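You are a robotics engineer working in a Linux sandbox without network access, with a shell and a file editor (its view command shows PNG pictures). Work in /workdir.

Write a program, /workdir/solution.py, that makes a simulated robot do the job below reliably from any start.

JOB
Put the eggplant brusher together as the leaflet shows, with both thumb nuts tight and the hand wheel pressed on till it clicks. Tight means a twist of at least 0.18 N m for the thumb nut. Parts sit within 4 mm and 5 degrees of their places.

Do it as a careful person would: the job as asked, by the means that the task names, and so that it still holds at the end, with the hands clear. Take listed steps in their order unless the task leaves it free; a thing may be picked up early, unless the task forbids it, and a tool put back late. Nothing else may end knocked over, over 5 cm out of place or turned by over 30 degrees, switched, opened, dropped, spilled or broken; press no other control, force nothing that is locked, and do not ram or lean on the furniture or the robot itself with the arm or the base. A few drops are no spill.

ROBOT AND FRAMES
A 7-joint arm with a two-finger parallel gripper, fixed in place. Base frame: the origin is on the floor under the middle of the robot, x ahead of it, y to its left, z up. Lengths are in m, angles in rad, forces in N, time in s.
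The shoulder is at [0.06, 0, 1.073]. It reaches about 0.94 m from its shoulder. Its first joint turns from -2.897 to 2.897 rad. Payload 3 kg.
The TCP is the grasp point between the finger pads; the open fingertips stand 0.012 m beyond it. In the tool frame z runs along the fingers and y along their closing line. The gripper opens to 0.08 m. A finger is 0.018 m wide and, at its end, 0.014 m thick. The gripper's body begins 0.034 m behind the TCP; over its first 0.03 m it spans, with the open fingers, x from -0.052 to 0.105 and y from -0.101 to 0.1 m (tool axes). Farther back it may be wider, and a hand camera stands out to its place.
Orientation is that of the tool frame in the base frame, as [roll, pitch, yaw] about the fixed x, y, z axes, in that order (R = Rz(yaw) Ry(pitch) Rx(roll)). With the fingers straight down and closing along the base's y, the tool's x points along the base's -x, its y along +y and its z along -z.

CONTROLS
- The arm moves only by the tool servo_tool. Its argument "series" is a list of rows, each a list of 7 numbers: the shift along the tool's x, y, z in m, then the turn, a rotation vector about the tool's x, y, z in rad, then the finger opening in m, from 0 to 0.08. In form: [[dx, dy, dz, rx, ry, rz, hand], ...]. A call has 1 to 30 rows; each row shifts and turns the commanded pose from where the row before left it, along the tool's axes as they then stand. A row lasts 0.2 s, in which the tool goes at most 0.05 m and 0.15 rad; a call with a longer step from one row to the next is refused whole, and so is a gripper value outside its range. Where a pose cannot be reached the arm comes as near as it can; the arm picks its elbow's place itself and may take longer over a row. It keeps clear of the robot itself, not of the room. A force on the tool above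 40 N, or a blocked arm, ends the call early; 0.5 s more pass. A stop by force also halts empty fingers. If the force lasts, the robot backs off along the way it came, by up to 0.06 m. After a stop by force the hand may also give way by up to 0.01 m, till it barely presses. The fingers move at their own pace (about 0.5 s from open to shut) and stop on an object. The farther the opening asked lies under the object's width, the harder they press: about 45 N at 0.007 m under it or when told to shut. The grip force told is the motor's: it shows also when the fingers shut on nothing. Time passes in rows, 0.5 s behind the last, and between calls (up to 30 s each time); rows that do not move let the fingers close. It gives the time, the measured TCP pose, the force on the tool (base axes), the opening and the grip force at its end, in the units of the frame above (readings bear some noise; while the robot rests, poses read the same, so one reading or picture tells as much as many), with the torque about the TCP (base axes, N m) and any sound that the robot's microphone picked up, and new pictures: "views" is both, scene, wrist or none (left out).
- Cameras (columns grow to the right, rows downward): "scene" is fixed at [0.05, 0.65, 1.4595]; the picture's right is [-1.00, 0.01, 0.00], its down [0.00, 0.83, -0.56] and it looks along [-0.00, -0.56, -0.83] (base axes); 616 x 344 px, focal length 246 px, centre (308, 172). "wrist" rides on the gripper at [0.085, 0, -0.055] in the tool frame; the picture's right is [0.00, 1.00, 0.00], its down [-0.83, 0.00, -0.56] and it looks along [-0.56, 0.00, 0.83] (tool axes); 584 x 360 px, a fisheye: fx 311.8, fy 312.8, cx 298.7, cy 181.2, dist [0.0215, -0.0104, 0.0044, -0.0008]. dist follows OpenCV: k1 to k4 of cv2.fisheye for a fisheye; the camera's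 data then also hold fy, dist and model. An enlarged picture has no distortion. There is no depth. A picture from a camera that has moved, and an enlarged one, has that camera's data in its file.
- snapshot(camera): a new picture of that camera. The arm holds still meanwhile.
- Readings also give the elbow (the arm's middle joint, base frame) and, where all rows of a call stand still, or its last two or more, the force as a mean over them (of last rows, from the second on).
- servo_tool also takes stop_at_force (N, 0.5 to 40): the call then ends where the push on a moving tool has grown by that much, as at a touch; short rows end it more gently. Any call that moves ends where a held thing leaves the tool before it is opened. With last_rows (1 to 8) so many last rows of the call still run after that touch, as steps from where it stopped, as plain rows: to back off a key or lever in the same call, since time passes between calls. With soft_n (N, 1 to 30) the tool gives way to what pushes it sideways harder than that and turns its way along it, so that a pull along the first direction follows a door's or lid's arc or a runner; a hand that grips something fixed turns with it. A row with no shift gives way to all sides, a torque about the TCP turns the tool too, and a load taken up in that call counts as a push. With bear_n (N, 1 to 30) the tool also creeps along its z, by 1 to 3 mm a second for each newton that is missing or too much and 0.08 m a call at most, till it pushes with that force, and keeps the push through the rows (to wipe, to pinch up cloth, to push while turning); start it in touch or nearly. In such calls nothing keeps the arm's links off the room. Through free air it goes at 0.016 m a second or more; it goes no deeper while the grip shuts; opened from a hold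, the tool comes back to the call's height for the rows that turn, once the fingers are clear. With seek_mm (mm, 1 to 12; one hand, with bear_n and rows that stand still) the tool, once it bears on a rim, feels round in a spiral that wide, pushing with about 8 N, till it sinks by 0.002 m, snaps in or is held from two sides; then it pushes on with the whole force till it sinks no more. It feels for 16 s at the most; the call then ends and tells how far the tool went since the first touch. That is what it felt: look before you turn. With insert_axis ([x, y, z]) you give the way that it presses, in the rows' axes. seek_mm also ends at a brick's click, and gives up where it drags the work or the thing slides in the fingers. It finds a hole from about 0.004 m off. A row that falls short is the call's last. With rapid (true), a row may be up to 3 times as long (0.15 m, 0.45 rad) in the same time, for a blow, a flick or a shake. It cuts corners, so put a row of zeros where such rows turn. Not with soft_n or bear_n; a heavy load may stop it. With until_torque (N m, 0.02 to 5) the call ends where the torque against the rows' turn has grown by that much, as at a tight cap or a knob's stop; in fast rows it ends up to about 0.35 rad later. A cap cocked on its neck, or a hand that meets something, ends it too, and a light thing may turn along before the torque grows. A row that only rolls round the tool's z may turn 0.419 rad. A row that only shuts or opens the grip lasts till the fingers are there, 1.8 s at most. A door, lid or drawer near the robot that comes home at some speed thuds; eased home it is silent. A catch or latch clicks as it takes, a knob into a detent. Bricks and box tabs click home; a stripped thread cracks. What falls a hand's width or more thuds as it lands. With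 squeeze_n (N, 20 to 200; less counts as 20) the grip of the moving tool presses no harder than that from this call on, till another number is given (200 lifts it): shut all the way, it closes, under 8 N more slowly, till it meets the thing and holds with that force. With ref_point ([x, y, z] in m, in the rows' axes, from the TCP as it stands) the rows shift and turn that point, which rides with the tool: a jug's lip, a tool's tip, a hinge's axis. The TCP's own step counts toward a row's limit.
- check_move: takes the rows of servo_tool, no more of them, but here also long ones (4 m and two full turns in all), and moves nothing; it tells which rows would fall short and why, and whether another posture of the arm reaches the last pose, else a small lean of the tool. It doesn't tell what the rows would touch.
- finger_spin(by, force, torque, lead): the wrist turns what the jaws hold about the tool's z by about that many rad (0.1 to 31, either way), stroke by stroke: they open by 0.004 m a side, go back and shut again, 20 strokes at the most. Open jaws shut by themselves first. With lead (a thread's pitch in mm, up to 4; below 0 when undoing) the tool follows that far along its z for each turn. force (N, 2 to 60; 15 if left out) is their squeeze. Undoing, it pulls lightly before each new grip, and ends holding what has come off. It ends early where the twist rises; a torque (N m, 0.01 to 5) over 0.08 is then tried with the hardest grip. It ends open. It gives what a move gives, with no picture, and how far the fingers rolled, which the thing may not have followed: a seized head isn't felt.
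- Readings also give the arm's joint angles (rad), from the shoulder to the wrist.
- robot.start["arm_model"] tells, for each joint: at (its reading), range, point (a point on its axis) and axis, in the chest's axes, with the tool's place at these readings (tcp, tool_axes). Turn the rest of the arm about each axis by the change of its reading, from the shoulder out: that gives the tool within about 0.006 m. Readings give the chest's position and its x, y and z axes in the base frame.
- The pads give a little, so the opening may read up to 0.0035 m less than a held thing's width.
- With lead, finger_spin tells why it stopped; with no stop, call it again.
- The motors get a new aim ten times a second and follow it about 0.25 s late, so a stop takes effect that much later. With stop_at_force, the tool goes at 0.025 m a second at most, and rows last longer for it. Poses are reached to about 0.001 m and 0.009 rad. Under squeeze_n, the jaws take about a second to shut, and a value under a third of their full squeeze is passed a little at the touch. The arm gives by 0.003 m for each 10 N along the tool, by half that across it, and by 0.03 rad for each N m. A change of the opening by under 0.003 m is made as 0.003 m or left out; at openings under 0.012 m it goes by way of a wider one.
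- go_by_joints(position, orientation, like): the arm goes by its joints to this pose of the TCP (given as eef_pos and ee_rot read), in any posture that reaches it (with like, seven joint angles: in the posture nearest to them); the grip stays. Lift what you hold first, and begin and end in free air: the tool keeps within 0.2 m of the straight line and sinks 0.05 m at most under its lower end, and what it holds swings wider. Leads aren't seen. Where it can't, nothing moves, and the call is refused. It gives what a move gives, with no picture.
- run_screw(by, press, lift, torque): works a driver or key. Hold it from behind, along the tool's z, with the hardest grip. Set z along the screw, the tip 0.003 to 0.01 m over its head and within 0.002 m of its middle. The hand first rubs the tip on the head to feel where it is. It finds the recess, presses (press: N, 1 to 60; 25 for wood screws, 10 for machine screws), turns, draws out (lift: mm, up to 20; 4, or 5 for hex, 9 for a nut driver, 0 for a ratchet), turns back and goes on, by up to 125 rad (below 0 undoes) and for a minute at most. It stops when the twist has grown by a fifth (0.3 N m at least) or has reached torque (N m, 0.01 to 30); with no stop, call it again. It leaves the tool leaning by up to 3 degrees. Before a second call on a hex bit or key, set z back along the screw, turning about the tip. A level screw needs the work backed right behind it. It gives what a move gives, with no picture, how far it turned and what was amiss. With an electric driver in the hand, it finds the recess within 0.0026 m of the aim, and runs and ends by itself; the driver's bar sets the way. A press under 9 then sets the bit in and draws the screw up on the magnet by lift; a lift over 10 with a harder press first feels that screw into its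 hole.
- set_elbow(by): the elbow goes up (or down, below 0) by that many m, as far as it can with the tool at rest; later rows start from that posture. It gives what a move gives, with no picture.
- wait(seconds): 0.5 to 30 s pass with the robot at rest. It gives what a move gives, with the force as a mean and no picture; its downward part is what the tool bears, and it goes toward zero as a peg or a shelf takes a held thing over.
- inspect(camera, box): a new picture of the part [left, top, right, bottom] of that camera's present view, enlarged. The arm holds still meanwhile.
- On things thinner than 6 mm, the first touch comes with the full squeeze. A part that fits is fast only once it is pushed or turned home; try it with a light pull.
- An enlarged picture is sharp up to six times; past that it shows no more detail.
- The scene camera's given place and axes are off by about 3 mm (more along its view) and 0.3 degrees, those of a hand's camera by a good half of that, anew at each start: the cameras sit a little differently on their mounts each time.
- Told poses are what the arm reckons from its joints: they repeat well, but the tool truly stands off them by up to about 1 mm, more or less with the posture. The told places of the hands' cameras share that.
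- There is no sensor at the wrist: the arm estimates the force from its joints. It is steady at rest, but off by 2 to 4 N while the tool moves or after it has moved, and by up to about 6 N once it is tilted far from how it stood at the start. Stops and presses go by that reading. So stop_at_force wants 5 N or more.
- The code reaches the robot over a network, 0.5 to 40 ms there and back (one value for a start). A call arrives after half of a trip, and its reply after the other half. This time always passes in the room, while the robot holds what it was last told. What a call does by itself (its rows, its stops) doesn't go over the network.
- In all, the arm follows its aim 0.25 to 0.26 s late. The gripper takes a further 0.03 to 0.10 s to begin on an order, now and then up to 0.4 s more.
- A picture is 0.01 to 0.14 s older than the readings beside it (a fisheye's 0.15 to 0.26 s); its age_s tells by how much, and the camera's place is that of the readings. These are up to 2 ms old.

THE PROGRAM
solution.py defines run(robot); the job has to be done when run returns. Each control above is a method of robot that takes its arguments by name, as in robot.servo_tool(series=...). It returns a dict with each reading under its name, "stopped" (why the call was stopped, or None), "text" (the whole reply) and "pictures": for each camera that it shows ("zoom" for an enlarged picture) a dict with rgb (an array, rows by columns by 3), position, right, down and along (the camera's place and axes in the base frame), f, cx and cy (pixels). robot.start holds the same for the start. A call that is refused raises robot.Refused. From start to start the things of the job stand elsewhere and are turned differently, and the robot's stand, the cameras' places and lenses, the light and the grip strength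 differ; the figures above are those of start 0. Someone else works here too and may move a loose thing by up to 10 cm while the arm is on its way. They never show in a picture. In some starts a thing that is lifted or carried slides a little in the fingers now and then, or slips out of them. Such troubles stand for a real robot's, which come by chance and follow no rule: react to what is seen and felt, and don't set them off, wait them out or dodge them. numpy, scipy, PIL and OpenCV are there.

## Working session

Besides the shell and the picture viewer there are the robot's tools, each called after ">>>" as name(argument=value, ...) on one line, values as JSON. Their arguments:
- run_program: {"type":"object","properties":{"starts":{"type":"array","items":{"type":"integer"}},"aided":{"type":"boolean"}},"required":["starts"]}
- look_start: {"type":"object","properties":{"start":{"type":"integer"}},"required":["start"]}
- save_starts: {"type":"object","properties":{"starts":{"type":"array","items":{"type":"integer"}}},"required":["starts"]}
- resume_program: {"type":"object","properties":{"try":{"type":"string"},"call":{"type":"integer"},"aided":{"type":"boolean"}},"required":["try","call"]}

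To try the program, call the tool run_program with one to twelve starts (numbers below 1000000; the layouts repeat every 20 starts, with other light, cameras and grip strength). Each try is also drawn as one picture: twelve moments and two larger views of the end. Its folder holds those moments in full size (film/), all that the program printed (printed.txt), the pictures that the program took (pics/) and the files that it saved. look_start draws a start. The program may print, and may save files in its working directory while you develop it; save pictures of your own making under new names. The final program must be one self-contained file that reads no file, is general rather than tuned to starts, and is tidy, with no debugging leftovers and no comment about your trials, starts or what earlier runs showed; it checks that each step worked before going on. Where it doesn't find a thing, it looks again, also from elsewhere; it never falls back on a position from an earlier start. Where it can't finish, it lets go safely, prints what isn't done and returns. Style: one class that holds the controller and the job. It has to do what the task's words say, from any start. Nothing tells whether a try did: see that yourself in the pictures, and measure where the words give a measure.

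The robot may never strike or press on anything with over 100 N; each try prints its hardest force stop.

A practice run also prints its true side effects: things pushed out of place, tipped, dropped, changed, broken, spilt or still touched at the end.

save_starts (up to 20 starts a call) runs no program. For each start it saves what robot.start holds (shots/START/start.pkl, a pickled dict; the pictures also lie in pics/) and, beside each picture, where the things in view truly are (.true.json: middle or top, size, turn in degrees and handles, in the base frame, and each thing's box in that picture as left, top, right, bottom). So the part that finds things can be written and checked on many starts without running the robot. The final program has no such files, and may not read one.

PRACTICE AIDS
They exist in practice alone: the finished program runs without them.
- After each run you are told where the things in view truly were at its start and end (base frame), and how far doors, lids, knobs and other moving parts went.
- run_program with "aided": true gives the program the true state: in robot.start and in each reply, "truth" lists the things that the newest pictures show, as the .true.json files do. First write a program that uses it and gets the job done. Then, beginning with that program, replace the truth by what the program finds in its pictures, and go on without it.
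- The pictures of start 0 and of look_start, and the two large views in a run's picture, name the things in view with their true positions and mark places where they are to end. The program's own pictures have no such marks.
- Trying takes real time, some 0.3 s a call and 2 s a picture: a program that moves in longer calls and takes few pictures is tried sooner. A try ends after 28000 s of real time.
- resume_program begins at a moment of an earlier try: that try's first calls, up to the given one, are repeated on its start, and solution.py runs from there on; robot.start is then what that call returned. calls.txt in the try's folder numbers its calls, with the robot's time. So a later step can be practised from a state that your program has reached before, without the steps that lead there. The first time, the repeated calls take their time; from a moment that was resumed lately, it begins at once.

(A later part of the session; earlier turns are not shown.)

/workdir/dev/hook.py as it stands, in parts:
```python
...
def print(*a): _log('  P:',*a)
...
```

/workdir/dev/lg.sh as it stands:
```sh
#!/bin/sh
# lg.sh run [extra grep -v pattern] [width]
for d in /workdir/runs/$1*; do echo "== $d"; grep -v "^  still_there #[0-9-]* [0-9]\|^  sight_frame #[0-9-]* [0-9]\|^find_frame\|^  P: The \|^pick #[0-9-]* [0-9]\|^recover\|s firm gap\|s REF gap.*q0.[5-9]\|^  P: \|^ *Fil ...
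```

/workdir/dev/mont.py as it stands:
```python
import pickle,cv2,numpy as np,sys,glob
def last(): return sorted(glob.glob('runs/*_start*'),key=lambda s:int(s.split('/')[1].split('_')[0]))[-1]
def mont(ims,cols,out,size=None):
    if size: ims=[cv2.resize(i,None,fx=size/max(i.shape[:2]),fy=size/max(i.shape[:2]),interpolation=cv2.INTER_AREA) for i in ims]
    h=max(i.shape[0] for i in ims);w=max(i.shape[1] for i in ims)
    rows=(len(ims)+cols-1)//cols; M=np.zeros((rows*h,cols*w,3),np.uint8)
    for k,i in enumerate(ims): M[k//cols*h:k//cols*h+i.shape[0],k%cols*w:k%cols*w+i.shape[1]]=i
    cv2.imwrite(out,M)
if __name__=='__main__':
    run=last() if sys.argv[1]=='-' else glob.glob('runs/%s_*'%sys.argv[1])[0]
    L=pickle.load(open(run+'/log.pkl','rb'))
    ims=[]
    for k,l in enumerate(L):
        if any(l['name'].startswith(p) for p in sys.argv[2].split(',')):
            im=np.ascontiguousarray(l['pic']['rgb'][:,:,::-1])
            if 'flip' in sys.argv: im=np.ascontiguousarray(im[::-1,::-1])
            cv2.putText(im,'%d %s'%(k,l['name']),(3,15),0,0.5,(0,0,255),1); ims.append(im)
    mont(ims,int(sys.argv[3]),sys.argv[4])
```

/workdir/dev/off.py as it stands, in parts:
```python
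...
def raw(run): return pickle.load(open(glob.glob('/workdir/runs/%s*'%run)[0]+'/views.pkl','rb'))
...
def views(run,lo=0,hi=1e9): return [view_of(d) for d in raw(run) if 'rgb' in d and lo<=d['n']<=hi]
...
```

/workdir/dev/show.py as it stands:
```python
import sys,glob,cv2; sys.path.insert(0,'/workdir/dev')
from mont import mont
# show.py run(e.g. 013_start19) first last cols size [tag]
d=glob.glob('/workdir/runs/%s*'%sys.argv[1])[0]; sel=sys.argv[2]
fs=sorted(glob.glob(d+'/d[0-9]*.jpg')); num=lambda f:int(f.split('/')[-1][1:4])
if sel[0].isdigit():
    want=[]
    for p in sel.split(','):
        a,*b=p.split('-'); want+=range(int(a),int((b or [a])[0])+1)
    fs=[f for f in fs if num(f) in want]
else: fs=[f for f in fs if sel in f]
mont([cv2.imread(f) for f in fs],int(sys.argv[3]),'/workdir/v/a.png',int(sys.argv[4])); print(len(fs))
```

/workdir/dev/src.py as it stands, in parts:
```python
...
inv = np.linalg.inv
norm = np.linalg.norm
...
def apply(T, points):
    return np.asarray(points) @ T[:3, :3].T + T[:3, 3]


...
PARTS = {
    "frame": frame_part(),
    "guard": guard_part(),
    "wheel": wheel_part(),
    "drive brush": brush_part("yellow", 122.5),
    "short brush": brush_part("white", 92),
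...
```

>>> run_program(starts=[241,243,244,245], aided=true)

```text
start 241: the program ran to its end; ended at 819 s after 440 calls; force stops 0; side effects: none; picture: runs/029_start241/film.png
truly, at the start (base frame, m): brusher frame middle [0.695, 0.426, 0.791], turned -53.0 degrees; dirt pan middle [0.835, 0.281, 0.751], turned 63.0 degrees; drive brush middle [0.504, 0.562, 0.769], turned -62.0 degrees; short brush middle [0.522, 0.495, 0.769], turned -62.0 degrees; bearing keeper middle [0.527, 0.335, 0.758], turned 144.0 degrees; bearing keeper middle [0.432, 0.401, 0.75], turned -135.0 degrees; splash guard middle [0.678, 0.234, 0.79], turned -42.0 degrees; thumb nut middle [0.529, 0.191, 0.748], turned 116.0 degrees; thumb nut middle [0.618, 0.225, 0.756], turned 143.0 degrees; hand wheel middle [0.736, 0.137, 0.775], turned -132.0 degrees; fittings board middle [0.641, 0.226, 0.752], turned -42.0 degrees; roller rest middle [0.506, 0.525, 0.747], turned -62.0 degrees; seed packet middle [0.326, 0.544, 0.749], turned -41.0 degrees
truly, at the end (base frame, m): brusher frame middle [0.695, 0.426, 0.791], turned -53.0 degrees; dirt pan middle [0.694, 0.426, 0.761], turned -53.0 degrees; drive brush middle [0.681, 0.395, 0.801], turned -143.0 degrees; short brush middle [0.718, 0.444, 0.801], turned 37.0 degrees; bearing keeper middle [0.643, 0.496, 0.817], turned 127.0 degrees; bearing keeper middle [0.747, 0.357, 0.817], turned 127.0 degrees; splash guard middle [0.678, 0.234, 0.79], turned -42.0 degrees; thumb nut middle [0.747, 0.356, 0.835], turned 105.0 degrees; thumb nut middle [0.616, 0.228, 0.756], turned 143.0 degrees; hand wheel middle [0.736, 0.137, 0.775], turned -132.0 degrees; fittings board middle [0.641, 0.226, 0.752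], turned -42.0 degrees; roller rest middle [0.506, 0.525, 0.747], turned -62.0 degrees; brusher leaflet middle [0.856, 0.583, 0.873], turned -50.0 degrees
truly, parts that move: brown mailer right inner wall turns from 90 (shut) to 0 (open) degrees: -0 at the start, -0 to -0 on the way, -0 at the end; brown mailer right back ear turns from 90 (shut) to 0 (open) degrees: 0 at the start, 0 to 0 on the way, 0 at the end; brown mailer right lid wing turns from 90 (shut) to 0 (open) degrees: 0 at the start, -0.1 to 0 on the way, -0 at the end; brown mailer right outer wall turns from 90 (shut) to 0 (open) degrees: -0 at the start, -0 to -0 on the way, -0 at the end; brown mailer right wall top turns from 90 (shut) to 0 (open) degrees: -0 at the start, -0 to -0 on the way, -0 at the end; brown mailer back wall turns from 90 (shut) to 0 (open) degrees: -0 at the start, -0 to -0 on the way, 0 at the end; brown mailer lid turns from 90 (shut) to 0 (open) degrees: -0 at the start, -0 to 0.1 on the way, -0 at the end

start 243: the program ran to its end; ended at 1301 s after 681 calls; force stops 1, the hardest at 40 N; side effects: none; picture: runs/029_start243/film.png
truly, at the start (base frame, m): brusher frame middle [0.619, 0.47, 0.791], turned -138.0 degrees; dirt pan middle [0.733, 0.365, 0.751], turned -132.0 degrees; drive brush middle [0.402, 0.678, 0.769], turned -33.0 degrees; short brush middle [0.45, 0.628, 0.769], turned -33.0 degrees; bearing keeper middle [0.392, 0.426, 0.758], turned -20.0 degrees; bearing keeper middle [0.331, 0.531, 0.75], turned 30.0 degrees; splash guard middle [0.533, 0.338, 0.79], turned -49.0 degrees; thumb nut middle [0.562, 0.568, 0.748], turned -136.0 degrees; thumb nut middle [0.51, 0.249, 0.756], turned -177.0 degrees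; hand wheel middle [0.578, 0.234, 0.775], turned -139.0 degrees; fittings board middle [0.495, 0.334, 0.752], turned -49.0 degrees
truly, at the end (base frame, m): brusher frame middle [0.628, 0.488, 0.791], turned -132.0 degrees; dirt pan middle [0.628, 0.49, 0.761], turned -132.0 degrees; drive brush middle [0.597, 0.497, 0.801], turned 138.0 degrees; short brush middle [0.65, 0.469, 0.801], turned -42.0 degrees; bearing keeper middle [0.686, 0.554, 0.817], turned 48.0 degrees; bearing keeper middle [0.571, 0.424, 0.817], turned 46.0 degrees; splash guard middle [0.659, 0.435, 0.827], turned -132.0 degrees; thumb nut middle [0.686, 0.553, 0.835], turned 29.0 degrees; thumb nut middle [0.57, 0.424, 0.835], turned -82.0 degrees; hand wheel middle [0.53, 0.421, 0.801], turned 138.0 degrees; brusher leaflet middle [0.735, 0.685, 0.873], turned -49.0 degrees; fittings board middle [0.494, 0.333, 0.752], turned -49.0 degrees; roller rest middle [0.421, 0.647, 0.747], turned -33.0 degrees
truly, parts that move: brown mailer right inner wall turns from 90 (shut) to 0 (open) degrees: -0 at the start, -0 to -0 on the way, -0 at the end; brown mailer right wall top turns from 90 (shut) to 0 (open) degrees: -0 at the start, -0 to -0 on the way, -0 at the end; brown mailer right back ear turns from 90 (shut) to 0 (open) degrees: 0 at the start, 0 to 0 on the way, 0 at the end

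start 244: the program ran to its end; ended at 1206 s after 546 calls; force stops 0; side effects: none; picture: runs/029_start244/film.png
truly, at the start (base frame, m): brusher frame middle [0.619, 0.496, 0.791], turned -54.0 degrees; dirt pan middle [0.742, 0.324, 0.751], turned -42.0 degrees; drive brush middle [0.444, 0.636, 0.769], turned -41.0 degrees; short brush middle [0.485, 0.58, 0.769], turned -41.0 degrees; bearing keeper middle [0.453, 0.354, 0.758], turned 122.0 degrees; bearing keeper middle [0.493, 0.275, 0.758], turned 18.0 degrees; splash guard middle [0.551, 0.286, 0.79], turned -46.0 degrees; thumb nut middle [0.335, 0.483, 0.748], turned -141.0 degrees; thumb nut middle [0.693, 0.242, 0.748], turned -36.0 degrees; hand wheel middle [0.601, 0.184, 0.775], turned -136.0 degrees; fittings board middle [0.513, 0.28, 0.752], turned -46.0 degrees
truly, at the end (base frame, m): brusher frame middle [0.602, 0.486, 0.791], turned -44.0 degrees; dirt pan middle [0.602, 0.487, 0.761], turned 136.0 degrees; drive brush middle [0.593, 0.455, 0.801], turned -134.0 degrees; short brush middle [0.622, 0.507, 0.801], turned 46.0 degrees; bearing keeper middle [0.664, 0.426, 0.817], turned 137.0 degrees; bearing keeper middle [0.539, 0.546, 0.817], turned 136.0 degrees; splash guard middle [0.641, 0.532, 0.824], turned -44.0 degrees; thumb nut middle [0.665, 0.426, 0.835], turned 3.0 degrees; thumb nut middle [0.539, 0.546, 0.835], turned 148.0 degrees; hand wheel middle [0.666, 0.385, 0.801], turned -134.0 degrees; brusher leaflet middle [0.719, 0.703, 0.873], turned -42.0 degrees; roller rest middle [0.459, 0.602, 0.747], turned -41.0 degrees; fittings board middle [0.514, 0.281, 0.752], turned -46.0 degrees; seed packet middle [0.347, 0.706, 0.749],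 turned -48.0 degrees
truly, parts that move: light switch rocker turns from -7 (shut) to 7 (open) degrees: 7 at the start, 7 to 7 on the way, 7 at the end; second light switch rocker turns from -7 (shut) to 7 (open) degrees: 7 at the start, 7 to 7 on the way, 7 at the end; brown mailer right inner wall turns from 90 (shut) to 0 (open) degrees: -0 at the start, -0 to -0 on the way, -0 at the end; brown mailer right wall top turns from 90 (shut) to 0 (open) degrees: -0 at the start, -0 to -0 on the way, -0 at the end; brown mailer right back ear turns from 90 (shut) to 0 (open) degrees: 0 at the start, 0 to 0 on the way, 0 at the end; brown mailer right outer wall turns from 90 (shut) to 0 (open) degrees: -0 at the start, -0 to -0 on the way, -0 at the end

start 245: the program ran to its end; ended at 1494 s after 740 calls; force stops 0; side effects: none; picture: runs/029_start245/film.png
truly, at the start (base frame, m): brusher frame middle [0.639, 0.369, 0.791], turned -50.0 degrees; dirt pan middle [0.78, 0.231, 0.751], turned 148.0 degrees; drive brush middle [0.451, 0.511, 0.769], turned -38.0 degrees; short brush middle [0.495, 0.456, 0.769], turned -38.0 degrees; bearing keeper middle [0.385, 0.33, 0.75], turned -88.0 degrees; bearing keeper middle [0.533, 0.332, 0.749], turned -117.0 degrees; splash guard middle [0.605, 0.195, 0.79], turned -45.0 degrees; thumb nut middle [0.566, 0.085, 0.748], turned -140.0 degrees; thumb nut middle [0.703, 0.052, 0.748], turned 55.0 degrees; hand wheel middle [0.657, 0.094, 0.775], turned -135.0 degrees; fittings board middle [0.568, 0.189, 0.752], turned -45.0 degrees
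truly, at the end (base frame, m): splash guard middle [0.4, 0.75, 0.782], turned 30.0 degrees; seed packet middle [0.383, 0.6, 0.749], turned -48.0 degrees; brown mailer right lid wing middle [0.297, 0.76, 0.741], turned to 0.0 degrees (shut 90.0, open 0.0); brown mailer right back ear middle [0.246, 0.699, 0.741], turned to 0.0 degrees (shut 90.0, open 0.0); brown mailer right inner wall middle [0.247, 0.588, 0.741], turned to -0.0 degrees (shut 90.0, open 0.0); mailer leaflet middle [0.447, 0.973, 0.873], turned -45.0 degrees; roller rest middle [0.46, 0.484, 0.747], turned -44.0 degrees; brown mailer right wall top middle [0.223, 0.611, 0.741], turned to -0.0 degrees (shut 90.0, open 0.0); seed packet middle [0.291, 0.508, 0.749], turned -41.0 degrees; brown mailer tuck flap middle [0.286, 0.876, 0.741], turned to -0.0 degrees (shut 90.0, open 0.0); brown mailer lid middle [0.234, 0.823, 0.741], turned to -0.0 degrees (shut 90.0, open 0.0); brown mailer right outer wall middle [0.199, 0.635, 0.741], turned to -0.0 degrees (shut 90.0, open 0.0); brown mailer back wall middle [0.179, 0.768, 0.741], turned to -0.0 degrees (shut 90.0, open 0.0); brown mailer middle [0.122, 0.712, 0.741], turned -45.0 degrees; brusher leaflet middle [0.763, 0.595, 0.873], turned -55.0 degrees; brown mailer right front ear middle [0.135, 0.589, 0.741], turned to -0.0 degrees (shut 90.0, open 0.0)
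truly, parts that move: brown mailer right inner wall turns from 90 (shut) to 0 (open) degrees: -0 at the start, -0 to -0 on the way, -0 at the end; brown mailer right wall top turns from 90 (shut) to 0 (open) degrees: -0 at the start, -0 to -0 on the way, -0 at the end; brown mailer right outer wall turns from 90 (shut) to 0 (open) degrees: -0 at the start, -0 to -0 on the way, -0 at the end; brown mailer right front ear turns from 90 (shut) to 0 (open) degrees: -0 at the start, -0 to -0 on the way, -0 at the end; brown mailer right lid wing turns from 90 (shut) to 0 (open) degrees: 0 at the start, 0 to 0 on the way, 0 at the end; brown mailer right back ear turns from 90 (shut) to 0 (open) degrees: 0 at the start, 0 to 0 on the way, 0 at the end; brown mailer tuck flap turns from 90 (shut) to 0 (open) degrees: -0 at the start, -0 to -0 on the way, -0 at the end; brown mailer lid turns from 90 (shut) to 0 (open) degrees: -0 at the start, -0 to -0 on the way, -0 at the end
```

```bash
cd /workdir && dev/lg.sh 029_start241 '^locate.*err\|^confirm #[0-9-]* [0-9]\|^plan_seat.*cost\|^insert' 220 | tail -32; dev/lg.sh 029_start243 | sed -n '/--- right thumb/,$p' | cut -c1-180
```

```text
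 #311 finger_spin STOP the twist at the wrist rose to the torque asked for
 #311 finger_spin: fingers rolled: 0.977 / strokes: 2 / j [ 0.34 1.03 0.23 1.06 -0.23 1.08 -0.78] z 0.8430 gap 39.2
tighten #308-312 
--- left thumb nut try 0 at #320
plan_seat #327-327 nut none
plan_aside #327-327 nut cost 19 lean 8/8 at [-1. -1. 19.] margin 12.0/8.0
 check_hold #335-337 REF gap 24.5 [0.0 -0.0 -0.0 | 0.0 0.0 -0.0] q0.00 d83
pick #327-340 SETBACK the nut is not between the fingers as it should be
--- left thumb nut try 1 at #340
plan_seat #347-347 nut none
plan_aside #347-347 nut cost 19 lean 8/8 at [-1. -1. 19.] margin 12.0/8.0
 check_hold #355-357 REF gap 24.5 [0.0 0.0 0.0 | 0.0 0.0 0.0] q0.00 d87
pick #347-360 SETBACK the nut is not between the fingers as it should be
--- left thumb nut try 2 at #360
plan_seat #367-367 nut none
plan_aside #367-367 nut cost 19 lean 8/8 at [-1. -1. 19.] margin 12.0/8.0
 check_hold #375-377 REF gap 24.5 [-0.0 0.0 0.0 | 0.0 -0.0 0.0] q0.00 d91
pick #367-380 SETBACK the nut is not between the fingers as it should be
--- left thumb nut try 3 at #380
plan_seat #387-387 nut none
plan_aside #387-387 nut cost 19 lean 8/8 at [-1. -1. 19.] margin 12.0/8.0
 check_hold #395-397 REF gap 26.2 [0.0 -0.0 -0.0 | 0.0 0.0 0.0] q0.00 d95
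pick #387-400 SETBACK the nut is not between the fingers as it should be
--- left thumb nut try 4 at #400
 check_hold #415-417 REF gap 26.1 [-0.0 0.0 -0.0 | 0.0 0.0 -0.0] q0.00 d99
pick #407-420 SETBACK the nut is not between the fingers as it should be
--- left thumb nut try 5 at #420
plan_seat #427-427 nut none
plan_aside #427-427 nut cost 19 lean 8/8 at [-1. -1. 19.] margin 12.0/8.0
 check_hold #435-437 REF gap 24.5 [-0.0 0.0 -0.0 | 0.0 0.0 0.0] q0.00 d103
pick #427-440 SETBACK the nut is not between the fingers as it should be
calls 440 cpu 68
--- right thumb nut try 0 at #368
plan_seat #368-368 nut cost 10 lean 4/0 at [ 0. 0. 19.] margin 12.0/8.0
plan_seat #368-368 nut none
plan_aside #368-368 nut cost 76 lean 7/30 at [-6. 0. 16.] margin 12.0/8.0
locate #368-375 nut tilt 0.0 z 6.9 err [-0.7 -0.4 -1.2] d88
plan_seat #375-375 nut cost 7 lean 0/0 at [ 0. 0. 16.] margin 12.0/8.0
insert #398-399 short 6.5 force [0.2, -0.8, 0.6]
 #400 finger_spin: fingers rolled: 19.548 / strokes: 7 / j [ 1.03 0.59 -0.4 1.9 0.34 0.73 2.07] z 0.8461 gap 38.9
 #402 finger_spin: fingers rolled: 17.279 / strokes: 7 / j [ 1.02 0.58 -0.38 1.92 0.34 0.7 2.07] z 0.8434 gap 38.5
 #404 finger_spin STOP the twist at the wrist rose to the torque asked for
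 #404 finger_spin: fingers rolled: 0.977 / strokes: 2 / j [ 0.8 0.55 -0.16 1.92 0.14 0.68 0.9 ] z 0.8437 gap 38.9
tighten #399-405 
confirm #405-413 right thumb nut [-0.3 -0.5 0.3 | -1.5 0.2 0.0] q0.86 f0.76 seen 1.43 d97
--- left thumb nut try 0 at #413
locate #413-420 nut tilt 0.0 z -1.2 err [-0.3 -0.1 -1.3] d99
plan_seat #420-420 nut cost 8 lean 0/0 at [ 0. 0. 19.] margin 12.0/8.0
insert #443-444 short 5.9 force [-0.1, 1.4, -1.1]
 #445 finger_spin: fingers rolled: 18.675 / strokes: 7 / j [ 0.74 1.19 -0.12 0.74 0.11 1.23 1.78] z 0.8479 gap 38.5
 #446 finger_spin: fingers rolled: 15.708 / strokes: 6 / j [ 0.74 1.21 -0.13 0.71 0.12 1.25 1.81] z 0.8452 gap 38.9
 #447 finger_spin STOP the twist at the wrist rose to the torque asked for
 #447 finger_spin: fingers rolled: 3.211 / strokes: 4 / j [ 0.6 1.2 0.22 0.75 -0.22 1.22 -0.88] z 0.8447 gap 38.9
tighten #444-448 
confirm #448-456 left thumb nut [0.1 0.0 0.3 | 0.3 -0.3 -0.0] q0.86 f0.84 seen 1.94 d108
--- hand wheel try 0 at #456
locate #456-463 wheel tilt 0.0 z 34.4 err [-0.9 -0.1 -0.7] d110
plan_seat #463-463 wheel none
plan_shift #463-463 worth 10.5 at [87. 61. 70.] move [-42.1 -26.3 -0.0 | -0.0 -0.0 1.8]
locate #475-483 frame tilt 0.0 z 0.1 err [-0.3 0.1 -0. ] d113
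shift_frame #463-483 [627.7 488.1 740.0 | -0.0 0.0 -131.9]
locate #483-490 wheel tilt 0.0 z 34.0 err [-1.1 -0.2 -1.1] d115
plan_seat #490-490 wheel cost 17 lean 8/8 at [13. 0. 2.] margin 12.0/8.0
--- hand wheel try 1 at #510
set_down #510-518 
survey #518-528 fra:0 gua:1 boa:8 whe:1 pac:1 pac:1 d124
locate #528-535 wheel tilt 7.8 z 23.9 err [-0.7 -0.9 -0.9] d126
plan_seat #535-535 wheel cost 12 lean 0/8 at [13. 0. 2.] margin 12.0/8.0
 check_hold #552-554 SLID gap 52.2 [-2.0 -0.1 0.1 | -0.1 -1.3 -2.5] q0.65 d131
--- hand wheel try 2 at #554
set_down #554-562 
survey #562-572 fra:0 gua:1 boa:8 whe:1 pac:1 pac:130 d135
locate #572-579 wheel tilt 8.0 z 23.3 err [-0.3 -0. -1.5] d137
plan_seat #579-579 wheel cost 11 lean 0/8 at [13. 0. 2.] margin 12.0/8.0
 check_hold #595-597 SLID gap 52.2 [-1.8 -0.3 -0.5 | 0.4 -0.7 -3.1] q0.58 d142
 #603 servo_tool: heard: snap
insert #602-603 short -1.2 force [-1.4, -1.6, 0.5]
press_on #603-604 short -1.2 force [-0.4, -0.3, 0.3] heard None
confirm #607-614 hand wheel [-1.0 0.7 0.3 | 0.0 -0.4 0.3] q0.82 f0.92 seen 1.97 d146
--- splash guard try 0 at #614
locate #614-621 guard tilt 6.7 z 7.8 err [-1. 0. -0.1] d148
plan_seat #621-621 guard cost 4 lean 7/0 at [ 0. 0. 72.] margin 12.0/8.0
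 check_hold #637-639 SLID gap 5.2 [-0.1 0.1 -1.9 | 0.1 -2.6 -0.2] q0.67 d153
 #646 servo_tool STOP stopped in row 3: it sank and bears again, or is held from two sides; the commanded pose is now the measured one
 #646 servo_tool: the tool went since the first touch: [0.0046, 0.0044, -0.0267]
insert #644-648 SETBACK the splash guard does not go in
 check_hold #649-651 SLID gap 5.2 [1.6 0.1 3.2 | -0.2 18.4 -0.0] q0.54 d155
--- splash guard try 1 at #651
 #652 servo_tool: out of reach, approached as far as the arm can: row 2 (row 2: the arm is stretched; short by 0.018 m and 0.0 rad)
--- splash guard try 2 at #655
plan_aside #655-655 guard none
 #656 servo_tool: out of reach, approached as far as the arm can: row 1 (row 1: the arm is stretched; short by 0.004 m and 0.0 rad)
--- splash guard try 3 at #658
plan_aside #658-658 guard none
 #659 servo_tool: out of reach, approached as far as the arm can: row 5 (row 5: the arm is stretched; short by 0.005 m and 0.0 rad)
--- splash guard try 4 at #661
plan_aside #661-661 guard none
 #662 servo_tool: out of reach, approached as far as the arm can: row 4 (row 4: the arm is stretched; short by 0.005 m and 0.0 rad)
--- splash guard try 5 at #664
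plan_aside #664-664 guard none
plan_aside #664-664 guard none
 #665 servo_tool: out of reach, approached as far as the arm can: row 5 (row 5: the arm is stretched; short by 0.005 m and 0.0 rad)
plan_aside #667-667 guard none
 #668 servo_tool: out of reach, approached as far as the arm can: row 4 (row 4: the arm is stretched; short by 0.005 m and 0.0 rad)
plan_aside #670-670 guard none
 #671 servo_tool: out of reach, approached as far as the arm can: row 3 (row 3: the arm is stretched; short by 0.005 m and 0.0 rad)
plan_aside #673-673 guard none
 #674 servo_tool: out of reach, approached as far as the arm can: row 4 (row 4: the arm is stretched; short by 0.005 m and 0.0 rad)
calls 681 cpu 100
```

```bash
cd /workdir && python3 dev/show.py 029_start241 80-83 4 300; cp v/a.png v/b.png; python3 dev/show.py 029_start243 119-122,149-156 4 300; sed -n '/--- splash guard try 0/,/try 2/p' runs/029_start243/log.txt | cut -c1-200; grep -n "P: the" runs/029_start243/log.txt | head -4
```

```text
4
12
--- splash guard try 0 at #614
locate #614-621 0.9s guard tilt 6.7 z 7.8 err [-1.   0.  -0.1] d148
plan_seat #621-621 0.9s guard cost 4 lean 7/0 at [ 0.  0. 72.] margin 12.0/8.0
  still_there #624-626 0.1s [-0.3 0.4 0.0 | -0.1 0.0 -0.1]q0.96 f0.62 seen 0.84 d149
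  check_hold #629-631 0.1s REF gap 5.2 [-0.2 0.4 -1.4 | 0.0 -0.3 0.3] q0.75 d150
  check_hold #632-634 0.1s firm gap 5.2 [0.1 -0.1 -0.0 | -0.1 0.2 -0.1] q0.70 d151
pick #621-634 0.3s 
  sight_frame #637-637 0.1s [-0.1 0.1 -0.0 | 0.0 -0.0 -0.1]q0.75 f0.73 seen 0.65 d152
  check_hold #637-639 0.1s SLID gap 5.2 [-0.1 0.1 -1.9 | 0.1 -2.6 -0.2] q0.67 d153
  check_hold #641-643 0.1s firm gap 5.2 [0.1 0.1 -0.0 | 0.0 0.0 0.1] q0.67 d154
   #646 servo_tool STOP stopped in row 3: it sank and bears again, or is held from two sides; the commanded pose is now the measured one
   #646 servo_tool: the tool went since the first touch: [0.0046, 0.0044, -0.0267]
insert #644-648 SETBACK the splash guard does not go in
  P: the splash guard does not go in
  check_hold #649-651 0.4s SLID gap 5.2 [1.6 0.1 3.2 | -0.2 18.4 -0.0] q0.54 d155
recover #648-651 0.4s 
--- splash guard try 1 at #651
   #652 servo_tool: out of reach, approached as far as the arm can: row 2 (row 2: the arm is stretched; short by 0.018 m and 0.0 rad)
  P: the hand fell short of its aim
  check_hold #653-655 0.4s firm gap 5.2 [-0.1 -0.2 -0.0 | -0.1 0.1 0.1] q0.44 d156
recover #652-655 0.4s 
--- splash guard try 2 at #655
10:  P: the pan has been moved
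19:  P: the pan slipped out of the fingers
30:  P: the pan slipped out of the fingers
172:  P: the frame is not where it was
```

View /workdir/v/b.png

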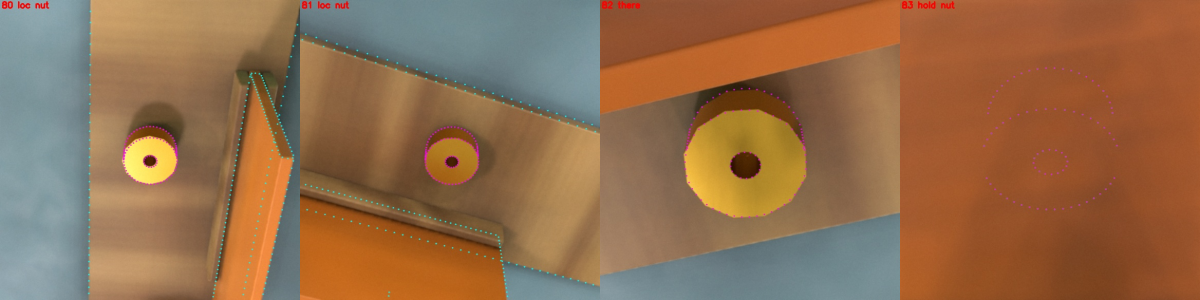

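View /workdir/v/a.png

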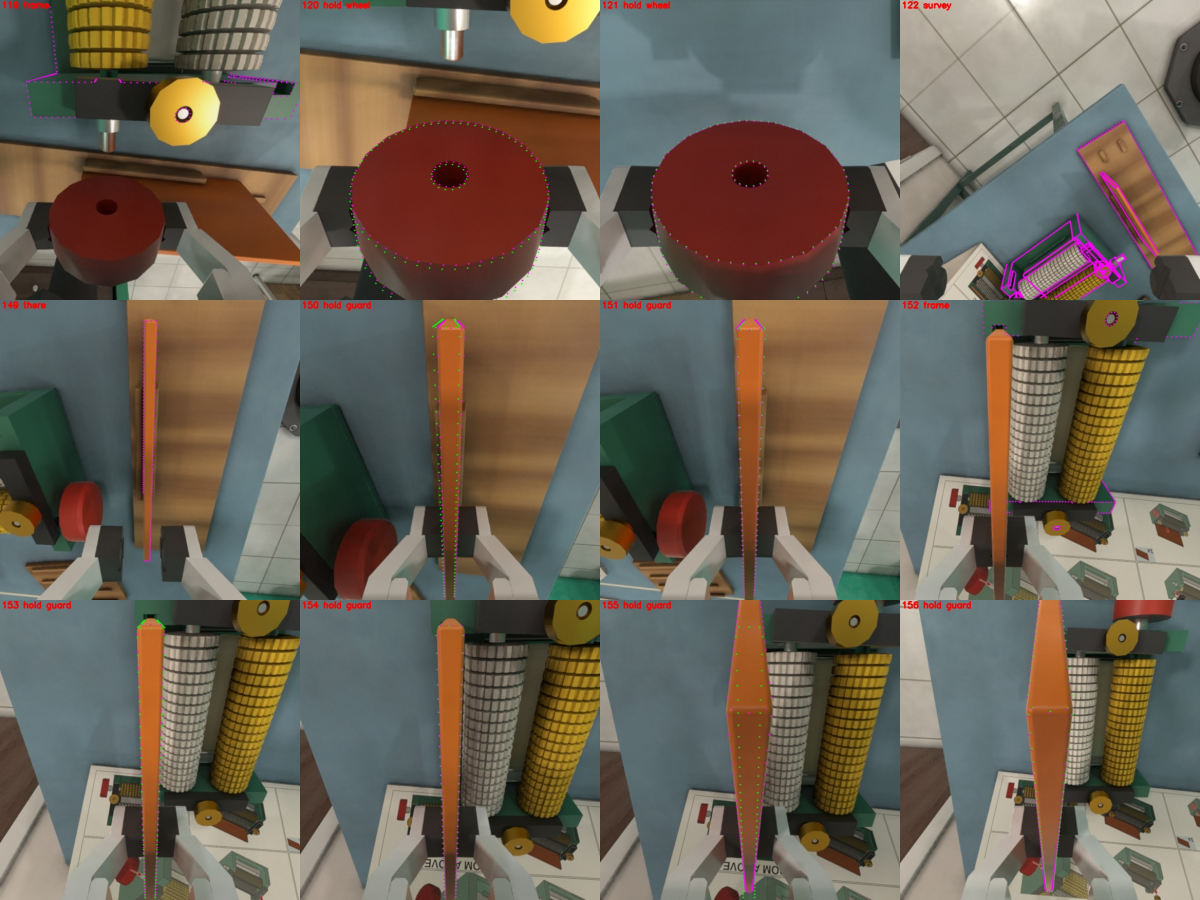

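```bash
cd /workdir && X='^locate.*err\|^confirm #[0-9-]* [0-9]\|^plan_seat.*cost\|^insert #[0-9-]* [0-9]\|finger_spin\|^tighten\|try 0 at'; dev/lg.sh 029_start243 "$X" 150 | head -22;  dev/lg.sh 029_start244 "$X" 150 | head -50; dev/lg.sh 029_start245 "$X" 150 | head -70
```

```text
== /workdir/runs/029_start243
calibrate #3-22 bench 0.7399 mount [0.8 0.2 0.6 | 0.1 -0.0 -0.0] err [ 0.1 0.1 -0.1]
survey #22-32 fra:0 gua:1 boa:8 whe:2 dri:3 sho:2 pan:3 kee:1 kee:1 nut:1 nut:3 pac:129 pac:1 d3
 remeasure #44-44 DENIED pan f-0.04 q0.19 seen 0.98
still_there #42-44 SETBACK the pan has been moved
pick #39-44 SETBACK the pan has been moved
--- dirt pan try 1 at #46
 #64 servo_tool STOP stopped in row 5: the force on the tool passed its limit at 40 N (the readings are from after the stop); the commanded pose is no
pick #53-64 SETBACK the pan slipped out of the fingers
--- dirt pan try 2 at #66
survey #66-76 fra:0 gua:1 boa:8 whe:2 dri:2 sho:1 pan:2 kee:1 kee:1 nut:1 nut:2 pac:1 pac:130 d13
 #97 servo_tool STOP stopped in row 9: the held thing left the tool; the commanded pose is now the measured one
--- dirt pan try 3 at #98
survey #98-108 fra:0 gua:2 boa:8 whe:2 dri:1 sho:1 pan:2 kee:1 kee:1 nut:2 nut:2 pac:0 pac:0 d21
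plan_seat #279-279 keeper none
plan_shift #279-279 worth -0.2 at [87. 61. 70.] move [18.2 20.5 -0.0 | 0.0 -0.0 4.3]
shift_frame #279-299 [616.4 448.7 739.6 | -0.0 0.0 -134.8]
plan_seat #306-306 keeper none
plan_shift #306-306 worth 4.3 at [87. 61. 70.] move [6.4 6.8 0.0 | 0.0 -0.0 1.3]
shift_frame #306-326 [616.6 443.8 739.8 | -0.0 0.0 -133.5]
 check_hold #350-352 SLID gap 17.4 [-0.8 -0.1 1.7 | 0.3 0.2 -0.2] q0.94 d82
plan_seat #368-368 nut none
== /workdir/runs/029_start244
calibrate #3-22 bench 0.7406 mount [0.5 -0.8 2.7 | -0.0 -0.0 0.0] err [-0.4 0.2 0.6]
survey #22-38 fra:1 gua:1 boa:8 whe:2 dri:1 sho:1 pan:2 kee:1 kee:1 nut:1 nut:1 pac:1 pac:1 d5
plan_seat #162-162 keeper none
plan_aside #162-162 keeper none
plan_drag #162-162 way [ 48. -82. 0.] lean 12 cost 11
plan_seat #210-210 keeper none
plan_aside #210-210 keeper none
plan_drag #210-210 way [-64. 71. 0.] lean 0 cost -25
drag #210-220 
 #339 servo_tool STOP stopped in row 3: it sank and bears again, or is held from two sides; the commanded pose is now the measured one
 #339 servo_tool: the tool went since the first touch: [-0.0043, -0.0019, -0.0002]
 #384 servo_tool: heard: snap
press_on #384-385 short -0.8 force [2.3, -0.6, -0.9] heard None
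plan_seat #402-402 guard none
plan_shift #402-402 worth 11.1 at [-87. 61. 70.] move [3.8 -17.1 -0.0 | -0.0 -0.0 8.0]
shift_frame #402-422 [601.9 485.9 741.0 | 0.0 0.0 -43.7]
 check_hold #445-447 SLID gap 5.0 [7.0 -0.3 1.4 | -0.2 0.4 -0.0] q0.67 d108
 #454 servo_tool STOP stopped in row 3: it sank and bears again, or is held from two sides; the commanded pose is now the measured one
 #454 servo_tool: the tool went since the first touch: [-0.0076, 0.0067, -0.0301]
insert #452-456 SETBACK the splash guard does not go in
 check_hold #457-459 SLID gap 5.0 [-8.2 0.1 -0.0 | 0.1 -13.2 0.2] q0.68 d110
--- splash guard try 1 at #459
 #471 servo_tool STOP stopped in row 3: it sank and bears again, or is held from two sides; the commanded pose is now the measured one
 #471 servo_tool: the tool went since the first touch: [0.0052, -0.0055, -0.0252]
 remeasure #482-482 DENIED guard f-0.12 q0.22 seen 1.68
confirm #475-482 SETBACK the splash guard does not sit in its place
 splash guard [1.7 -1.4 0.2 | -0.4 -1.9 -2.5] q0.22 f-0.12 seen 1.68 d116
--- splash guard try 2 at #482
locate #482-489 SETBACK the guard is not where it was
--- splash guard try 3 at #489
survey #489-505 fra:1 gua:5 boa:8 pac:1 pac:2 d123
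locate #505-512 SETBACK the guard is not where it was
--- splash guard try 4 at #512
survey #512-522 fra:1 gua:17 boa:8 pac:1 pac:2 d128
locate #522-529 SETBACK the guard is not where it was
--- splash guard try 5 at #529
survey #529-539 fra:1 gua:33 boa:8 pac:1 pac:2 d133
locate #539-546 SETBACK the guard is not where it was
calls 546 cpu 114
== /workdir/runs/029_start245
calibrate #3-22 bench 0.7402 mount [-1.0 -0.9 -0.6 | 0.0 -0.1 -0.0] err [-0.9 -0.6 0.2]
survey #22-32 fra:2 gua:1 boa:8 whe:2 dri:2 sho:2 pan:3 kee:1 kee:2 nut:4 nut:1 pac:2 pac:2 d3
 remeasure #44-44 DENIED pan f-0.50 q0.02 seen 0.97
still_there #42-44 SETBACK the pan has been moved
pick #39-44 SETBACK the pan has been moved
--- dirt pan try 1 at #46
plan_seat #170-170 keeper none
plan_aside #170-170 keeper none
plan_drag #170-170 way [-59. 26. 0.] lean 12 cost -4
plan_seat #218-218 keeper none
plan_aside #218-218 keeper none
plan_drag #218-218 way [-46. 20. 0.] lean 12 cost -3
drag #218-228 
plan_seat #235-235 keeper none
plan_aside #235-235 keeper none
plan_drag #235-235 way [-20. -4. 0.] lean 0 cost 36
drag #235-245 
plan_seat #252-252 keeper none
plan_aside #252-252 keeper cost 442 lean 0/0 at [-8. 10. 14.] margin 12.0/8.0
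set_down #265-274 
plan_seat #281-281 keeper none
plan_aside #281-281 keeper cost 428 lean 0/0 at [ -8. -10. 14.] margin 8.0/8.0
set_down #294-303 
plan_seat #310-310 keeper none
plan_aside #310-310 keeper cost 259 lean 45/45 at [-8. 10. 14.] margin 5.0/8.0
set_down #323-332 
 check_hold #347-349 REF gap 17.7 [-0.7 -0.4 0.3 | 0.5 0.8 0.0] q0.48 d78
locate #373-380 SETBACK the nut is not where it was
--- right thumb nut try 1 at #380
survey #380-390 fra:2 gua:2 boa:8 whe:2 nut:4 nut:2 pac:131 pac:2 d90
locate #434-441 SETBACK the nut is not where it was
--- left thumb nut try 1 at #441
survey #441-451 fra:2 gua:2 boa:8 whe:2 nut:1 pac:131 pac:2 d106
 check_hold #466-468 REF gap 26.2 [0.0 0.0 0.0 | 0.0 -0.0 -0.0] q0.00 d110
pick #458-471 SETBACK the nut is not between the fingers as it should be
--- left thumb nut try 2 at #471
 check_hold #486-488 REF gap 25.8 [0.0 0.0 -0.0 | 0.0 0.0 0.0] q0.00 d114
pick #478-491 SETBACK the nut is not between the fingers as it should be
--- left thumb nut try 3 at #491
 check_hold #506-508 REF gap 26.2 [-7.2 -0.0 -0.4 | -0.0 -18.6 -0.0] q0.10 d118
pick #498-511 SETBACK the nut is not between the fingers as it should be
--- left thumb nut try 4 at #511
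 #589 servo_tool: heard: snap
press_on #589-590 short -0.7 force [-1.4, -0.8, 2.7] heard None
 check_hold #624-626 SLID gap 5.1 [-1.3 -0.2 0.5 | -0.1 -6.5 0.2] q0.60 d147
 check_hold #628-630 SLID gap 5.1 [7.7 -0.2 0.6 | -0.1 7.5 -0.2] q0.64 d148
 #633 servo_tool STOP stopped in row 3: it sank and bears again, or is held from two sides; the commanded pose is now the measured one
 #633 servo_tool: the tool went since the first touch: [-0.0032, 0.005, -0.0189]
insert #631-635 SETBACK the splash guard does not go in
 check_hold #636-638 SLID gap 5.1 [-0.0 0.1 0.2 | 0.1 -8.6 -0.1] q0.64 d149
--- splash guard try 1 at #638
 #650 servo_tool STOP stopped in row 3: it sank and bears again, or is held from two sides; the commanded pose is now the measured one
 #650 servo_tool: the tool went since the first touch: [-0.0049, 0.0043, -0.0222]
insert #648-652 SETBACK the splash guard does not go in
 check_hold #653-655 SLID gap 5.1 [-7.1 0.4 -1.0 | 0.3 -6.7 0.1] q0.79 d153
--- splash guard try 2 at #655
set_down #655-665 
locate #665-672 SETBACK the guard is not where it was
--- splash guard try 3 at #672
survey #672-688 fra:1 gua:2 boa:8 pac:2 pac:2 d161
locate #688-695 SETBACK the guard is not where it was
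--- splash guard try 4 at #695
survey #695-723 SETBACK not found: guard
--- splash guard try 5 at #723
survey #723-733 fra:1 gua:2 boa:8 pac:2 pac:3 d175
locate #733-740 SETBACK the guard is not where it was
calls 740 cpu 93
```

```bash
cd /workdir && python3 dev/show.py 029_start244 105-111,114-118 4 300; cp v/a.png v/b.png; python3 dev/show.py 029_start245 86,87,102,103,110,144,145,147,148,149,155,156 4 300
```

```text
12
12
```

View /workdir/v/b.png

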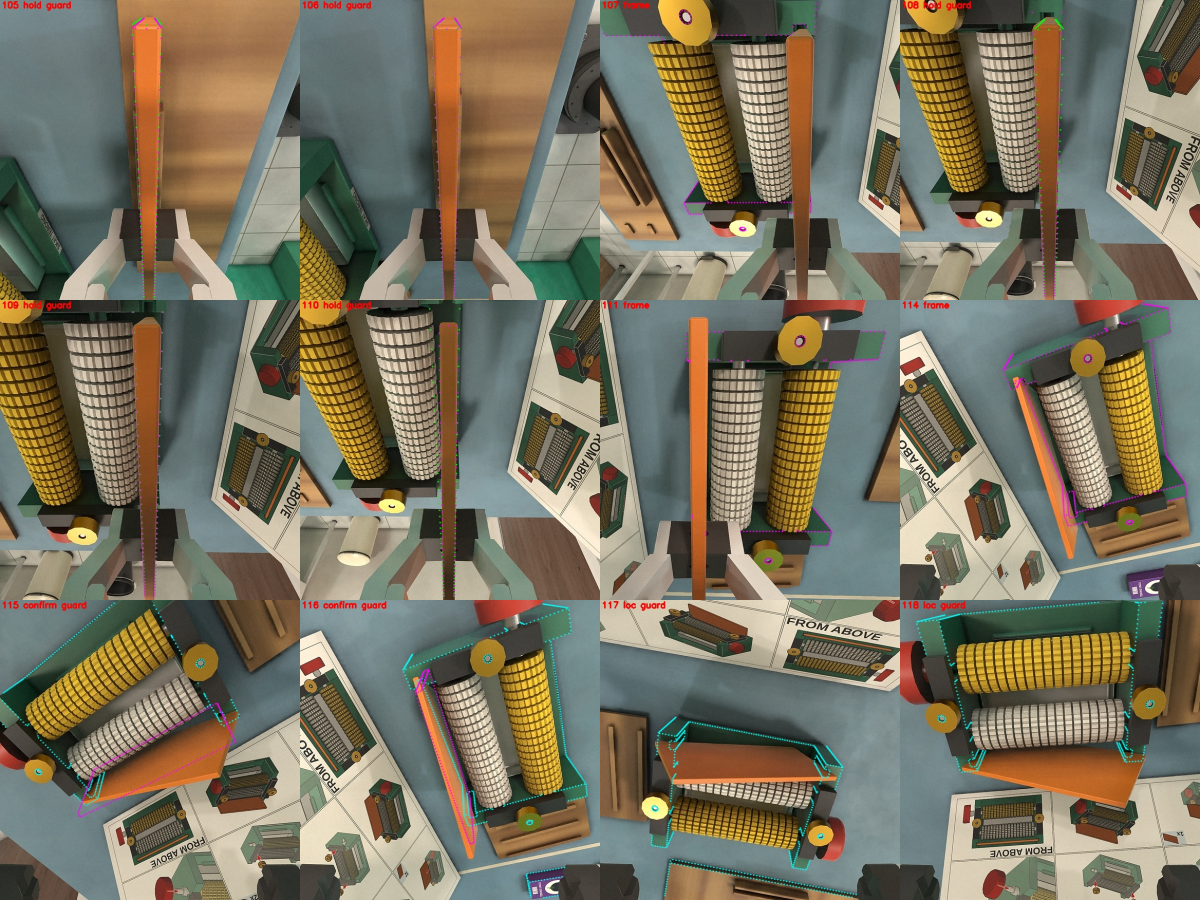

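View /workdir/v/a.png

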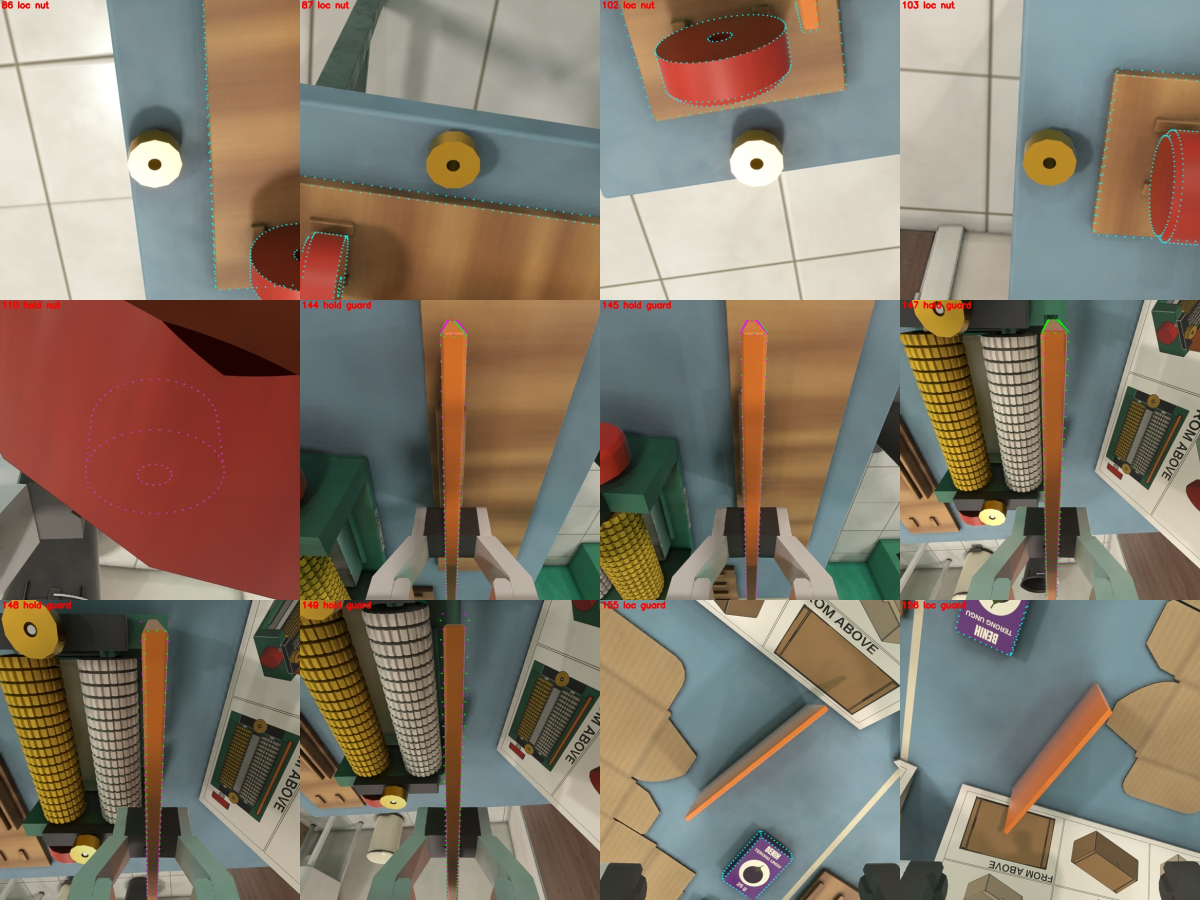

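```bash
cd /workdir && ls runs | tr '\n' ' '; cat > /tmp/t.py <<'EOF'
exec(open('/workdir/dev/off.py').read())
NAME={'frame':'brusher frame','guard':'splash guard','wheel':'hand wheel','pan':'dirt pan','keeper':'bearing keeper','nut':'thumb nut'}
first=True
for path in sorted(glob.glob('/workdir/runs/02*/views.pkl')):
    run=path.split('/')[-2]; prev=None; out=[]; n=0
    for d in raw(run):
        if not d.get('held') or not d.get('truth'): prev=None; continue
        name,H=d['held']; c=apply(d['tool']@H,PARTS[name].middle)
        tr=d['truth'].get(NAME.get(name,name))
        if not tr: continue
        x=min(tr,key=lambda x:norm(c-x['centre']))
        if first: print(x); first=False
        loc=apply(inv(d['tool']),x['centre'])*1000
        if prev is None: n+=1
        if prev is not None and norm(loc-prev)>1.5 and norm(c-x['centre'])<.05: out.append('%s#%d %s t%s'%(name[:5],d['n'],np.round(loc-prev,1),x['tilt']))
        prev=loc
    print(run,n,out)
EOF
python3 /tmp/t.py | cut -c1-420
```

```text
002_start1 003_start19 004_start19 005_start19 006_start19 007_start18 008_start12 009_start19 010_start19 011_start101 011_start103 011_start106 011_start108 011_start109 011_start111 011_start112 011_start114 011_start115 011_start117 012_start19 013_start0 014_start0 015_start0 016_start0 017_start0 018_start0 019_start201 019_start202 019_start203 019_start204 019_start205 019_start206 019_start207 019_start208 019_start209 019_start210 020_start0 021_start0 022_start0 023_start0 024_start0 025_start221 025_start222 025_start223 025_start224 025_start225 025_start226 026_start221 027_start222 028_start222 029_start241 029_start243 029_start244 029_start245 {'name': 'dirt pan', 'centre': [0.759, 0.332, 0.902], 'size': [0.141, 0.089, 0.022], 'yaw': -47.0, 'tilt': 0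, 'foot_top_z': [0.891, 0.913]}
021_start0 3 ['pan#56 [-2.3 -0.4 -0.6] t1', 'drive#100 [-1.5  1.1  0.3] t90', 'short#144 [ 1.4  1.  -0.4] t90']
022_start0 1 []
023_start0 11 ['pan#88 [-1.9 -0.7 -0.8] t0', 'short#176 [ 1.1  1.3 -0.4] t90', 'keepe#220 [-1.3  1.6 -0.9] t1', 'keepe#278 [-1.3  1.8 -0.4] t0', 'nut#352 [ 1.5 -2.1  0.5] t0', 'nut#400 [ 0.5 -2.5  2.2] t1', 'nut#429 [ 0.5 -1.7  0.3] t0']
024_start0 1 []
025_start221 7 ['pan#85 [-0.8  0.1  6.9] t1']
025_start222 10 ['short#137 [ 2.  -0.9 -0.8] t89', 'keepe#268 [ 0.4  1.7 -0.4] t1', 'keepe#343 [-1.9  0.6  0.6] t1', 'keepe#371 [1.7 1.6 0.2] t2', 'nut#413 [1.2 1.4 0.1] t1', 'nut#490 [ 2.7 -0.4  0.5] t0']
025_start223 14 []
025_start224 3 []
025_start225 4 ['short#140 [0.5 0.3 3.7] t90']
025_start226 8 []
026_start221 1 []
027_start222 0 []
028_start222 0 []
029_start241 13 ['pan#56 [ 0.3 -0.2  2. ] t4', 'short#167 [ 0.3 -0.6  1.8] t90', 'keepe#259 [-0.4 -0.2  2.8] t0']
029_start243 13 ['keepe#350 [-0.1  0.6  2.1] t0', 'wheel#507 [-0.5 -0.6  1.4] t90', 'wheel#551 [-1.5 -0.3 -0.1] t89', 'wheel#595 [-1.8 -1.  -0.3] t90', 'guard#651 [ 8.6 -0.2 -1. ] t26']
029_start244 9 ['guard#459 [-9.8  0.3 -1.1] t27']
029_start245 15 ['guard#638 [-4.1  0.1 -0.8] t18', 'guard#655 [-6.2  0.6 -1.8] t19']
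```

```bash
cd /workdir && sed -n 5,32p runs/029_start243/log.txt | cut -c1-170; sed -n 59,65p runs/029_start243/calls.txt | cut -c1-200; python3 dev/show.py 029_start243 6-10,14-16 4 300
```

```text
locate #32-39 0.9s pan tilt 0.0 z -1.0 err [-0.5  0.  -1.1] d5
plan_seat #39-39 0.6s pan cost 9 lean 0/0 at [ 0. 44. 20.] margin 12.0/8.0
  remeasure #44-44 0.0s DENIED pan f-0.04 q0.19 seen 0.98
still_there #42-44 SETBACK the pan has been moved
pick #39-44 SETBACK the pan has been moved
  P: the pan has been moved
recover #44-46 0.0s 
--- dirt pan try 1 at #46
locate #46-53 0.8s pan tilt 0.0 z -1.2 err [-0.2  0.2 -1.3] d8
plan_seat #53-53 0.5s pan cost 9 lean 0/0 at [  0. -44.  20.] margin 12.0/8.0
  still_there #56-58 0.1s [0.1 -0.1 0.3 | 0.1 -0.1 -0.0]q0.95 f0.88 seen 0.98 d9
  check_hold #61-63 0.3s REF gap 2.6 [0.2 -0.3 1.2 | -0.6 -0.5 0.2] q0.96 d10
   #64 servo_tool STOP stopped in row 5: the force on the tool passed its limit at 40 N (the readings are from after the stop); the commanded pose is now the measured one
pick #53-64 SETBACK the pan slipped out of the fingers
  P: the pan slipped out of the fingers
recover #64-66 0.0s 
--- dirt pan try 2 at #66
survey #66-76 2.2s fra:0 gua:1 boa:8 whe:2 dri:2 sho:1 pan:2 kee:1 kee:1 nut:1 nut:2 pac:1 pac:130 d13
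locate #76-83 0.9s pan tilt 0.0 z -3.4 err [-0.5  0.4 -3.5] d15
plan_seat #83-83 0.3s pan cost 9 lean 0/0 at [  0. -44.  20.] margin 12.0/8.0
  still_there #86-88 0.1s [-0.1 -0.0 0.1 | 0.0 -0.1 -0.4]q0.79 f0.79 seen 0.98 d16
  check_hold #91-93 0.3s REF gap 2.6 [-0.1 -0.4 -1.8 | 0.2 -0.1 0.2] q0.99 d17
  check_hold #94-96 0.3s firm gap 2.6 [-0.1 -0.1 -0.0 | 0.0 0.0 -0.0] q0.94 d18
pick #83-96 0.7s 
   #97 servo_tool STOP stopped in row 9: the held thing left the tool; the commanded pose is now the measured one
  P: the pan slipped out of the fingers
recover #97-98 0.0s 
--- dirt pan try 3 at #98
59 98.9 s servo_tool
60 100.4 s servo_tool
61 101.8 s servo_tool
62 102.8 s wait
63 102.8 s inspect
64 104.6 s servo_tool
65 106.3 s servo_tool
8
```

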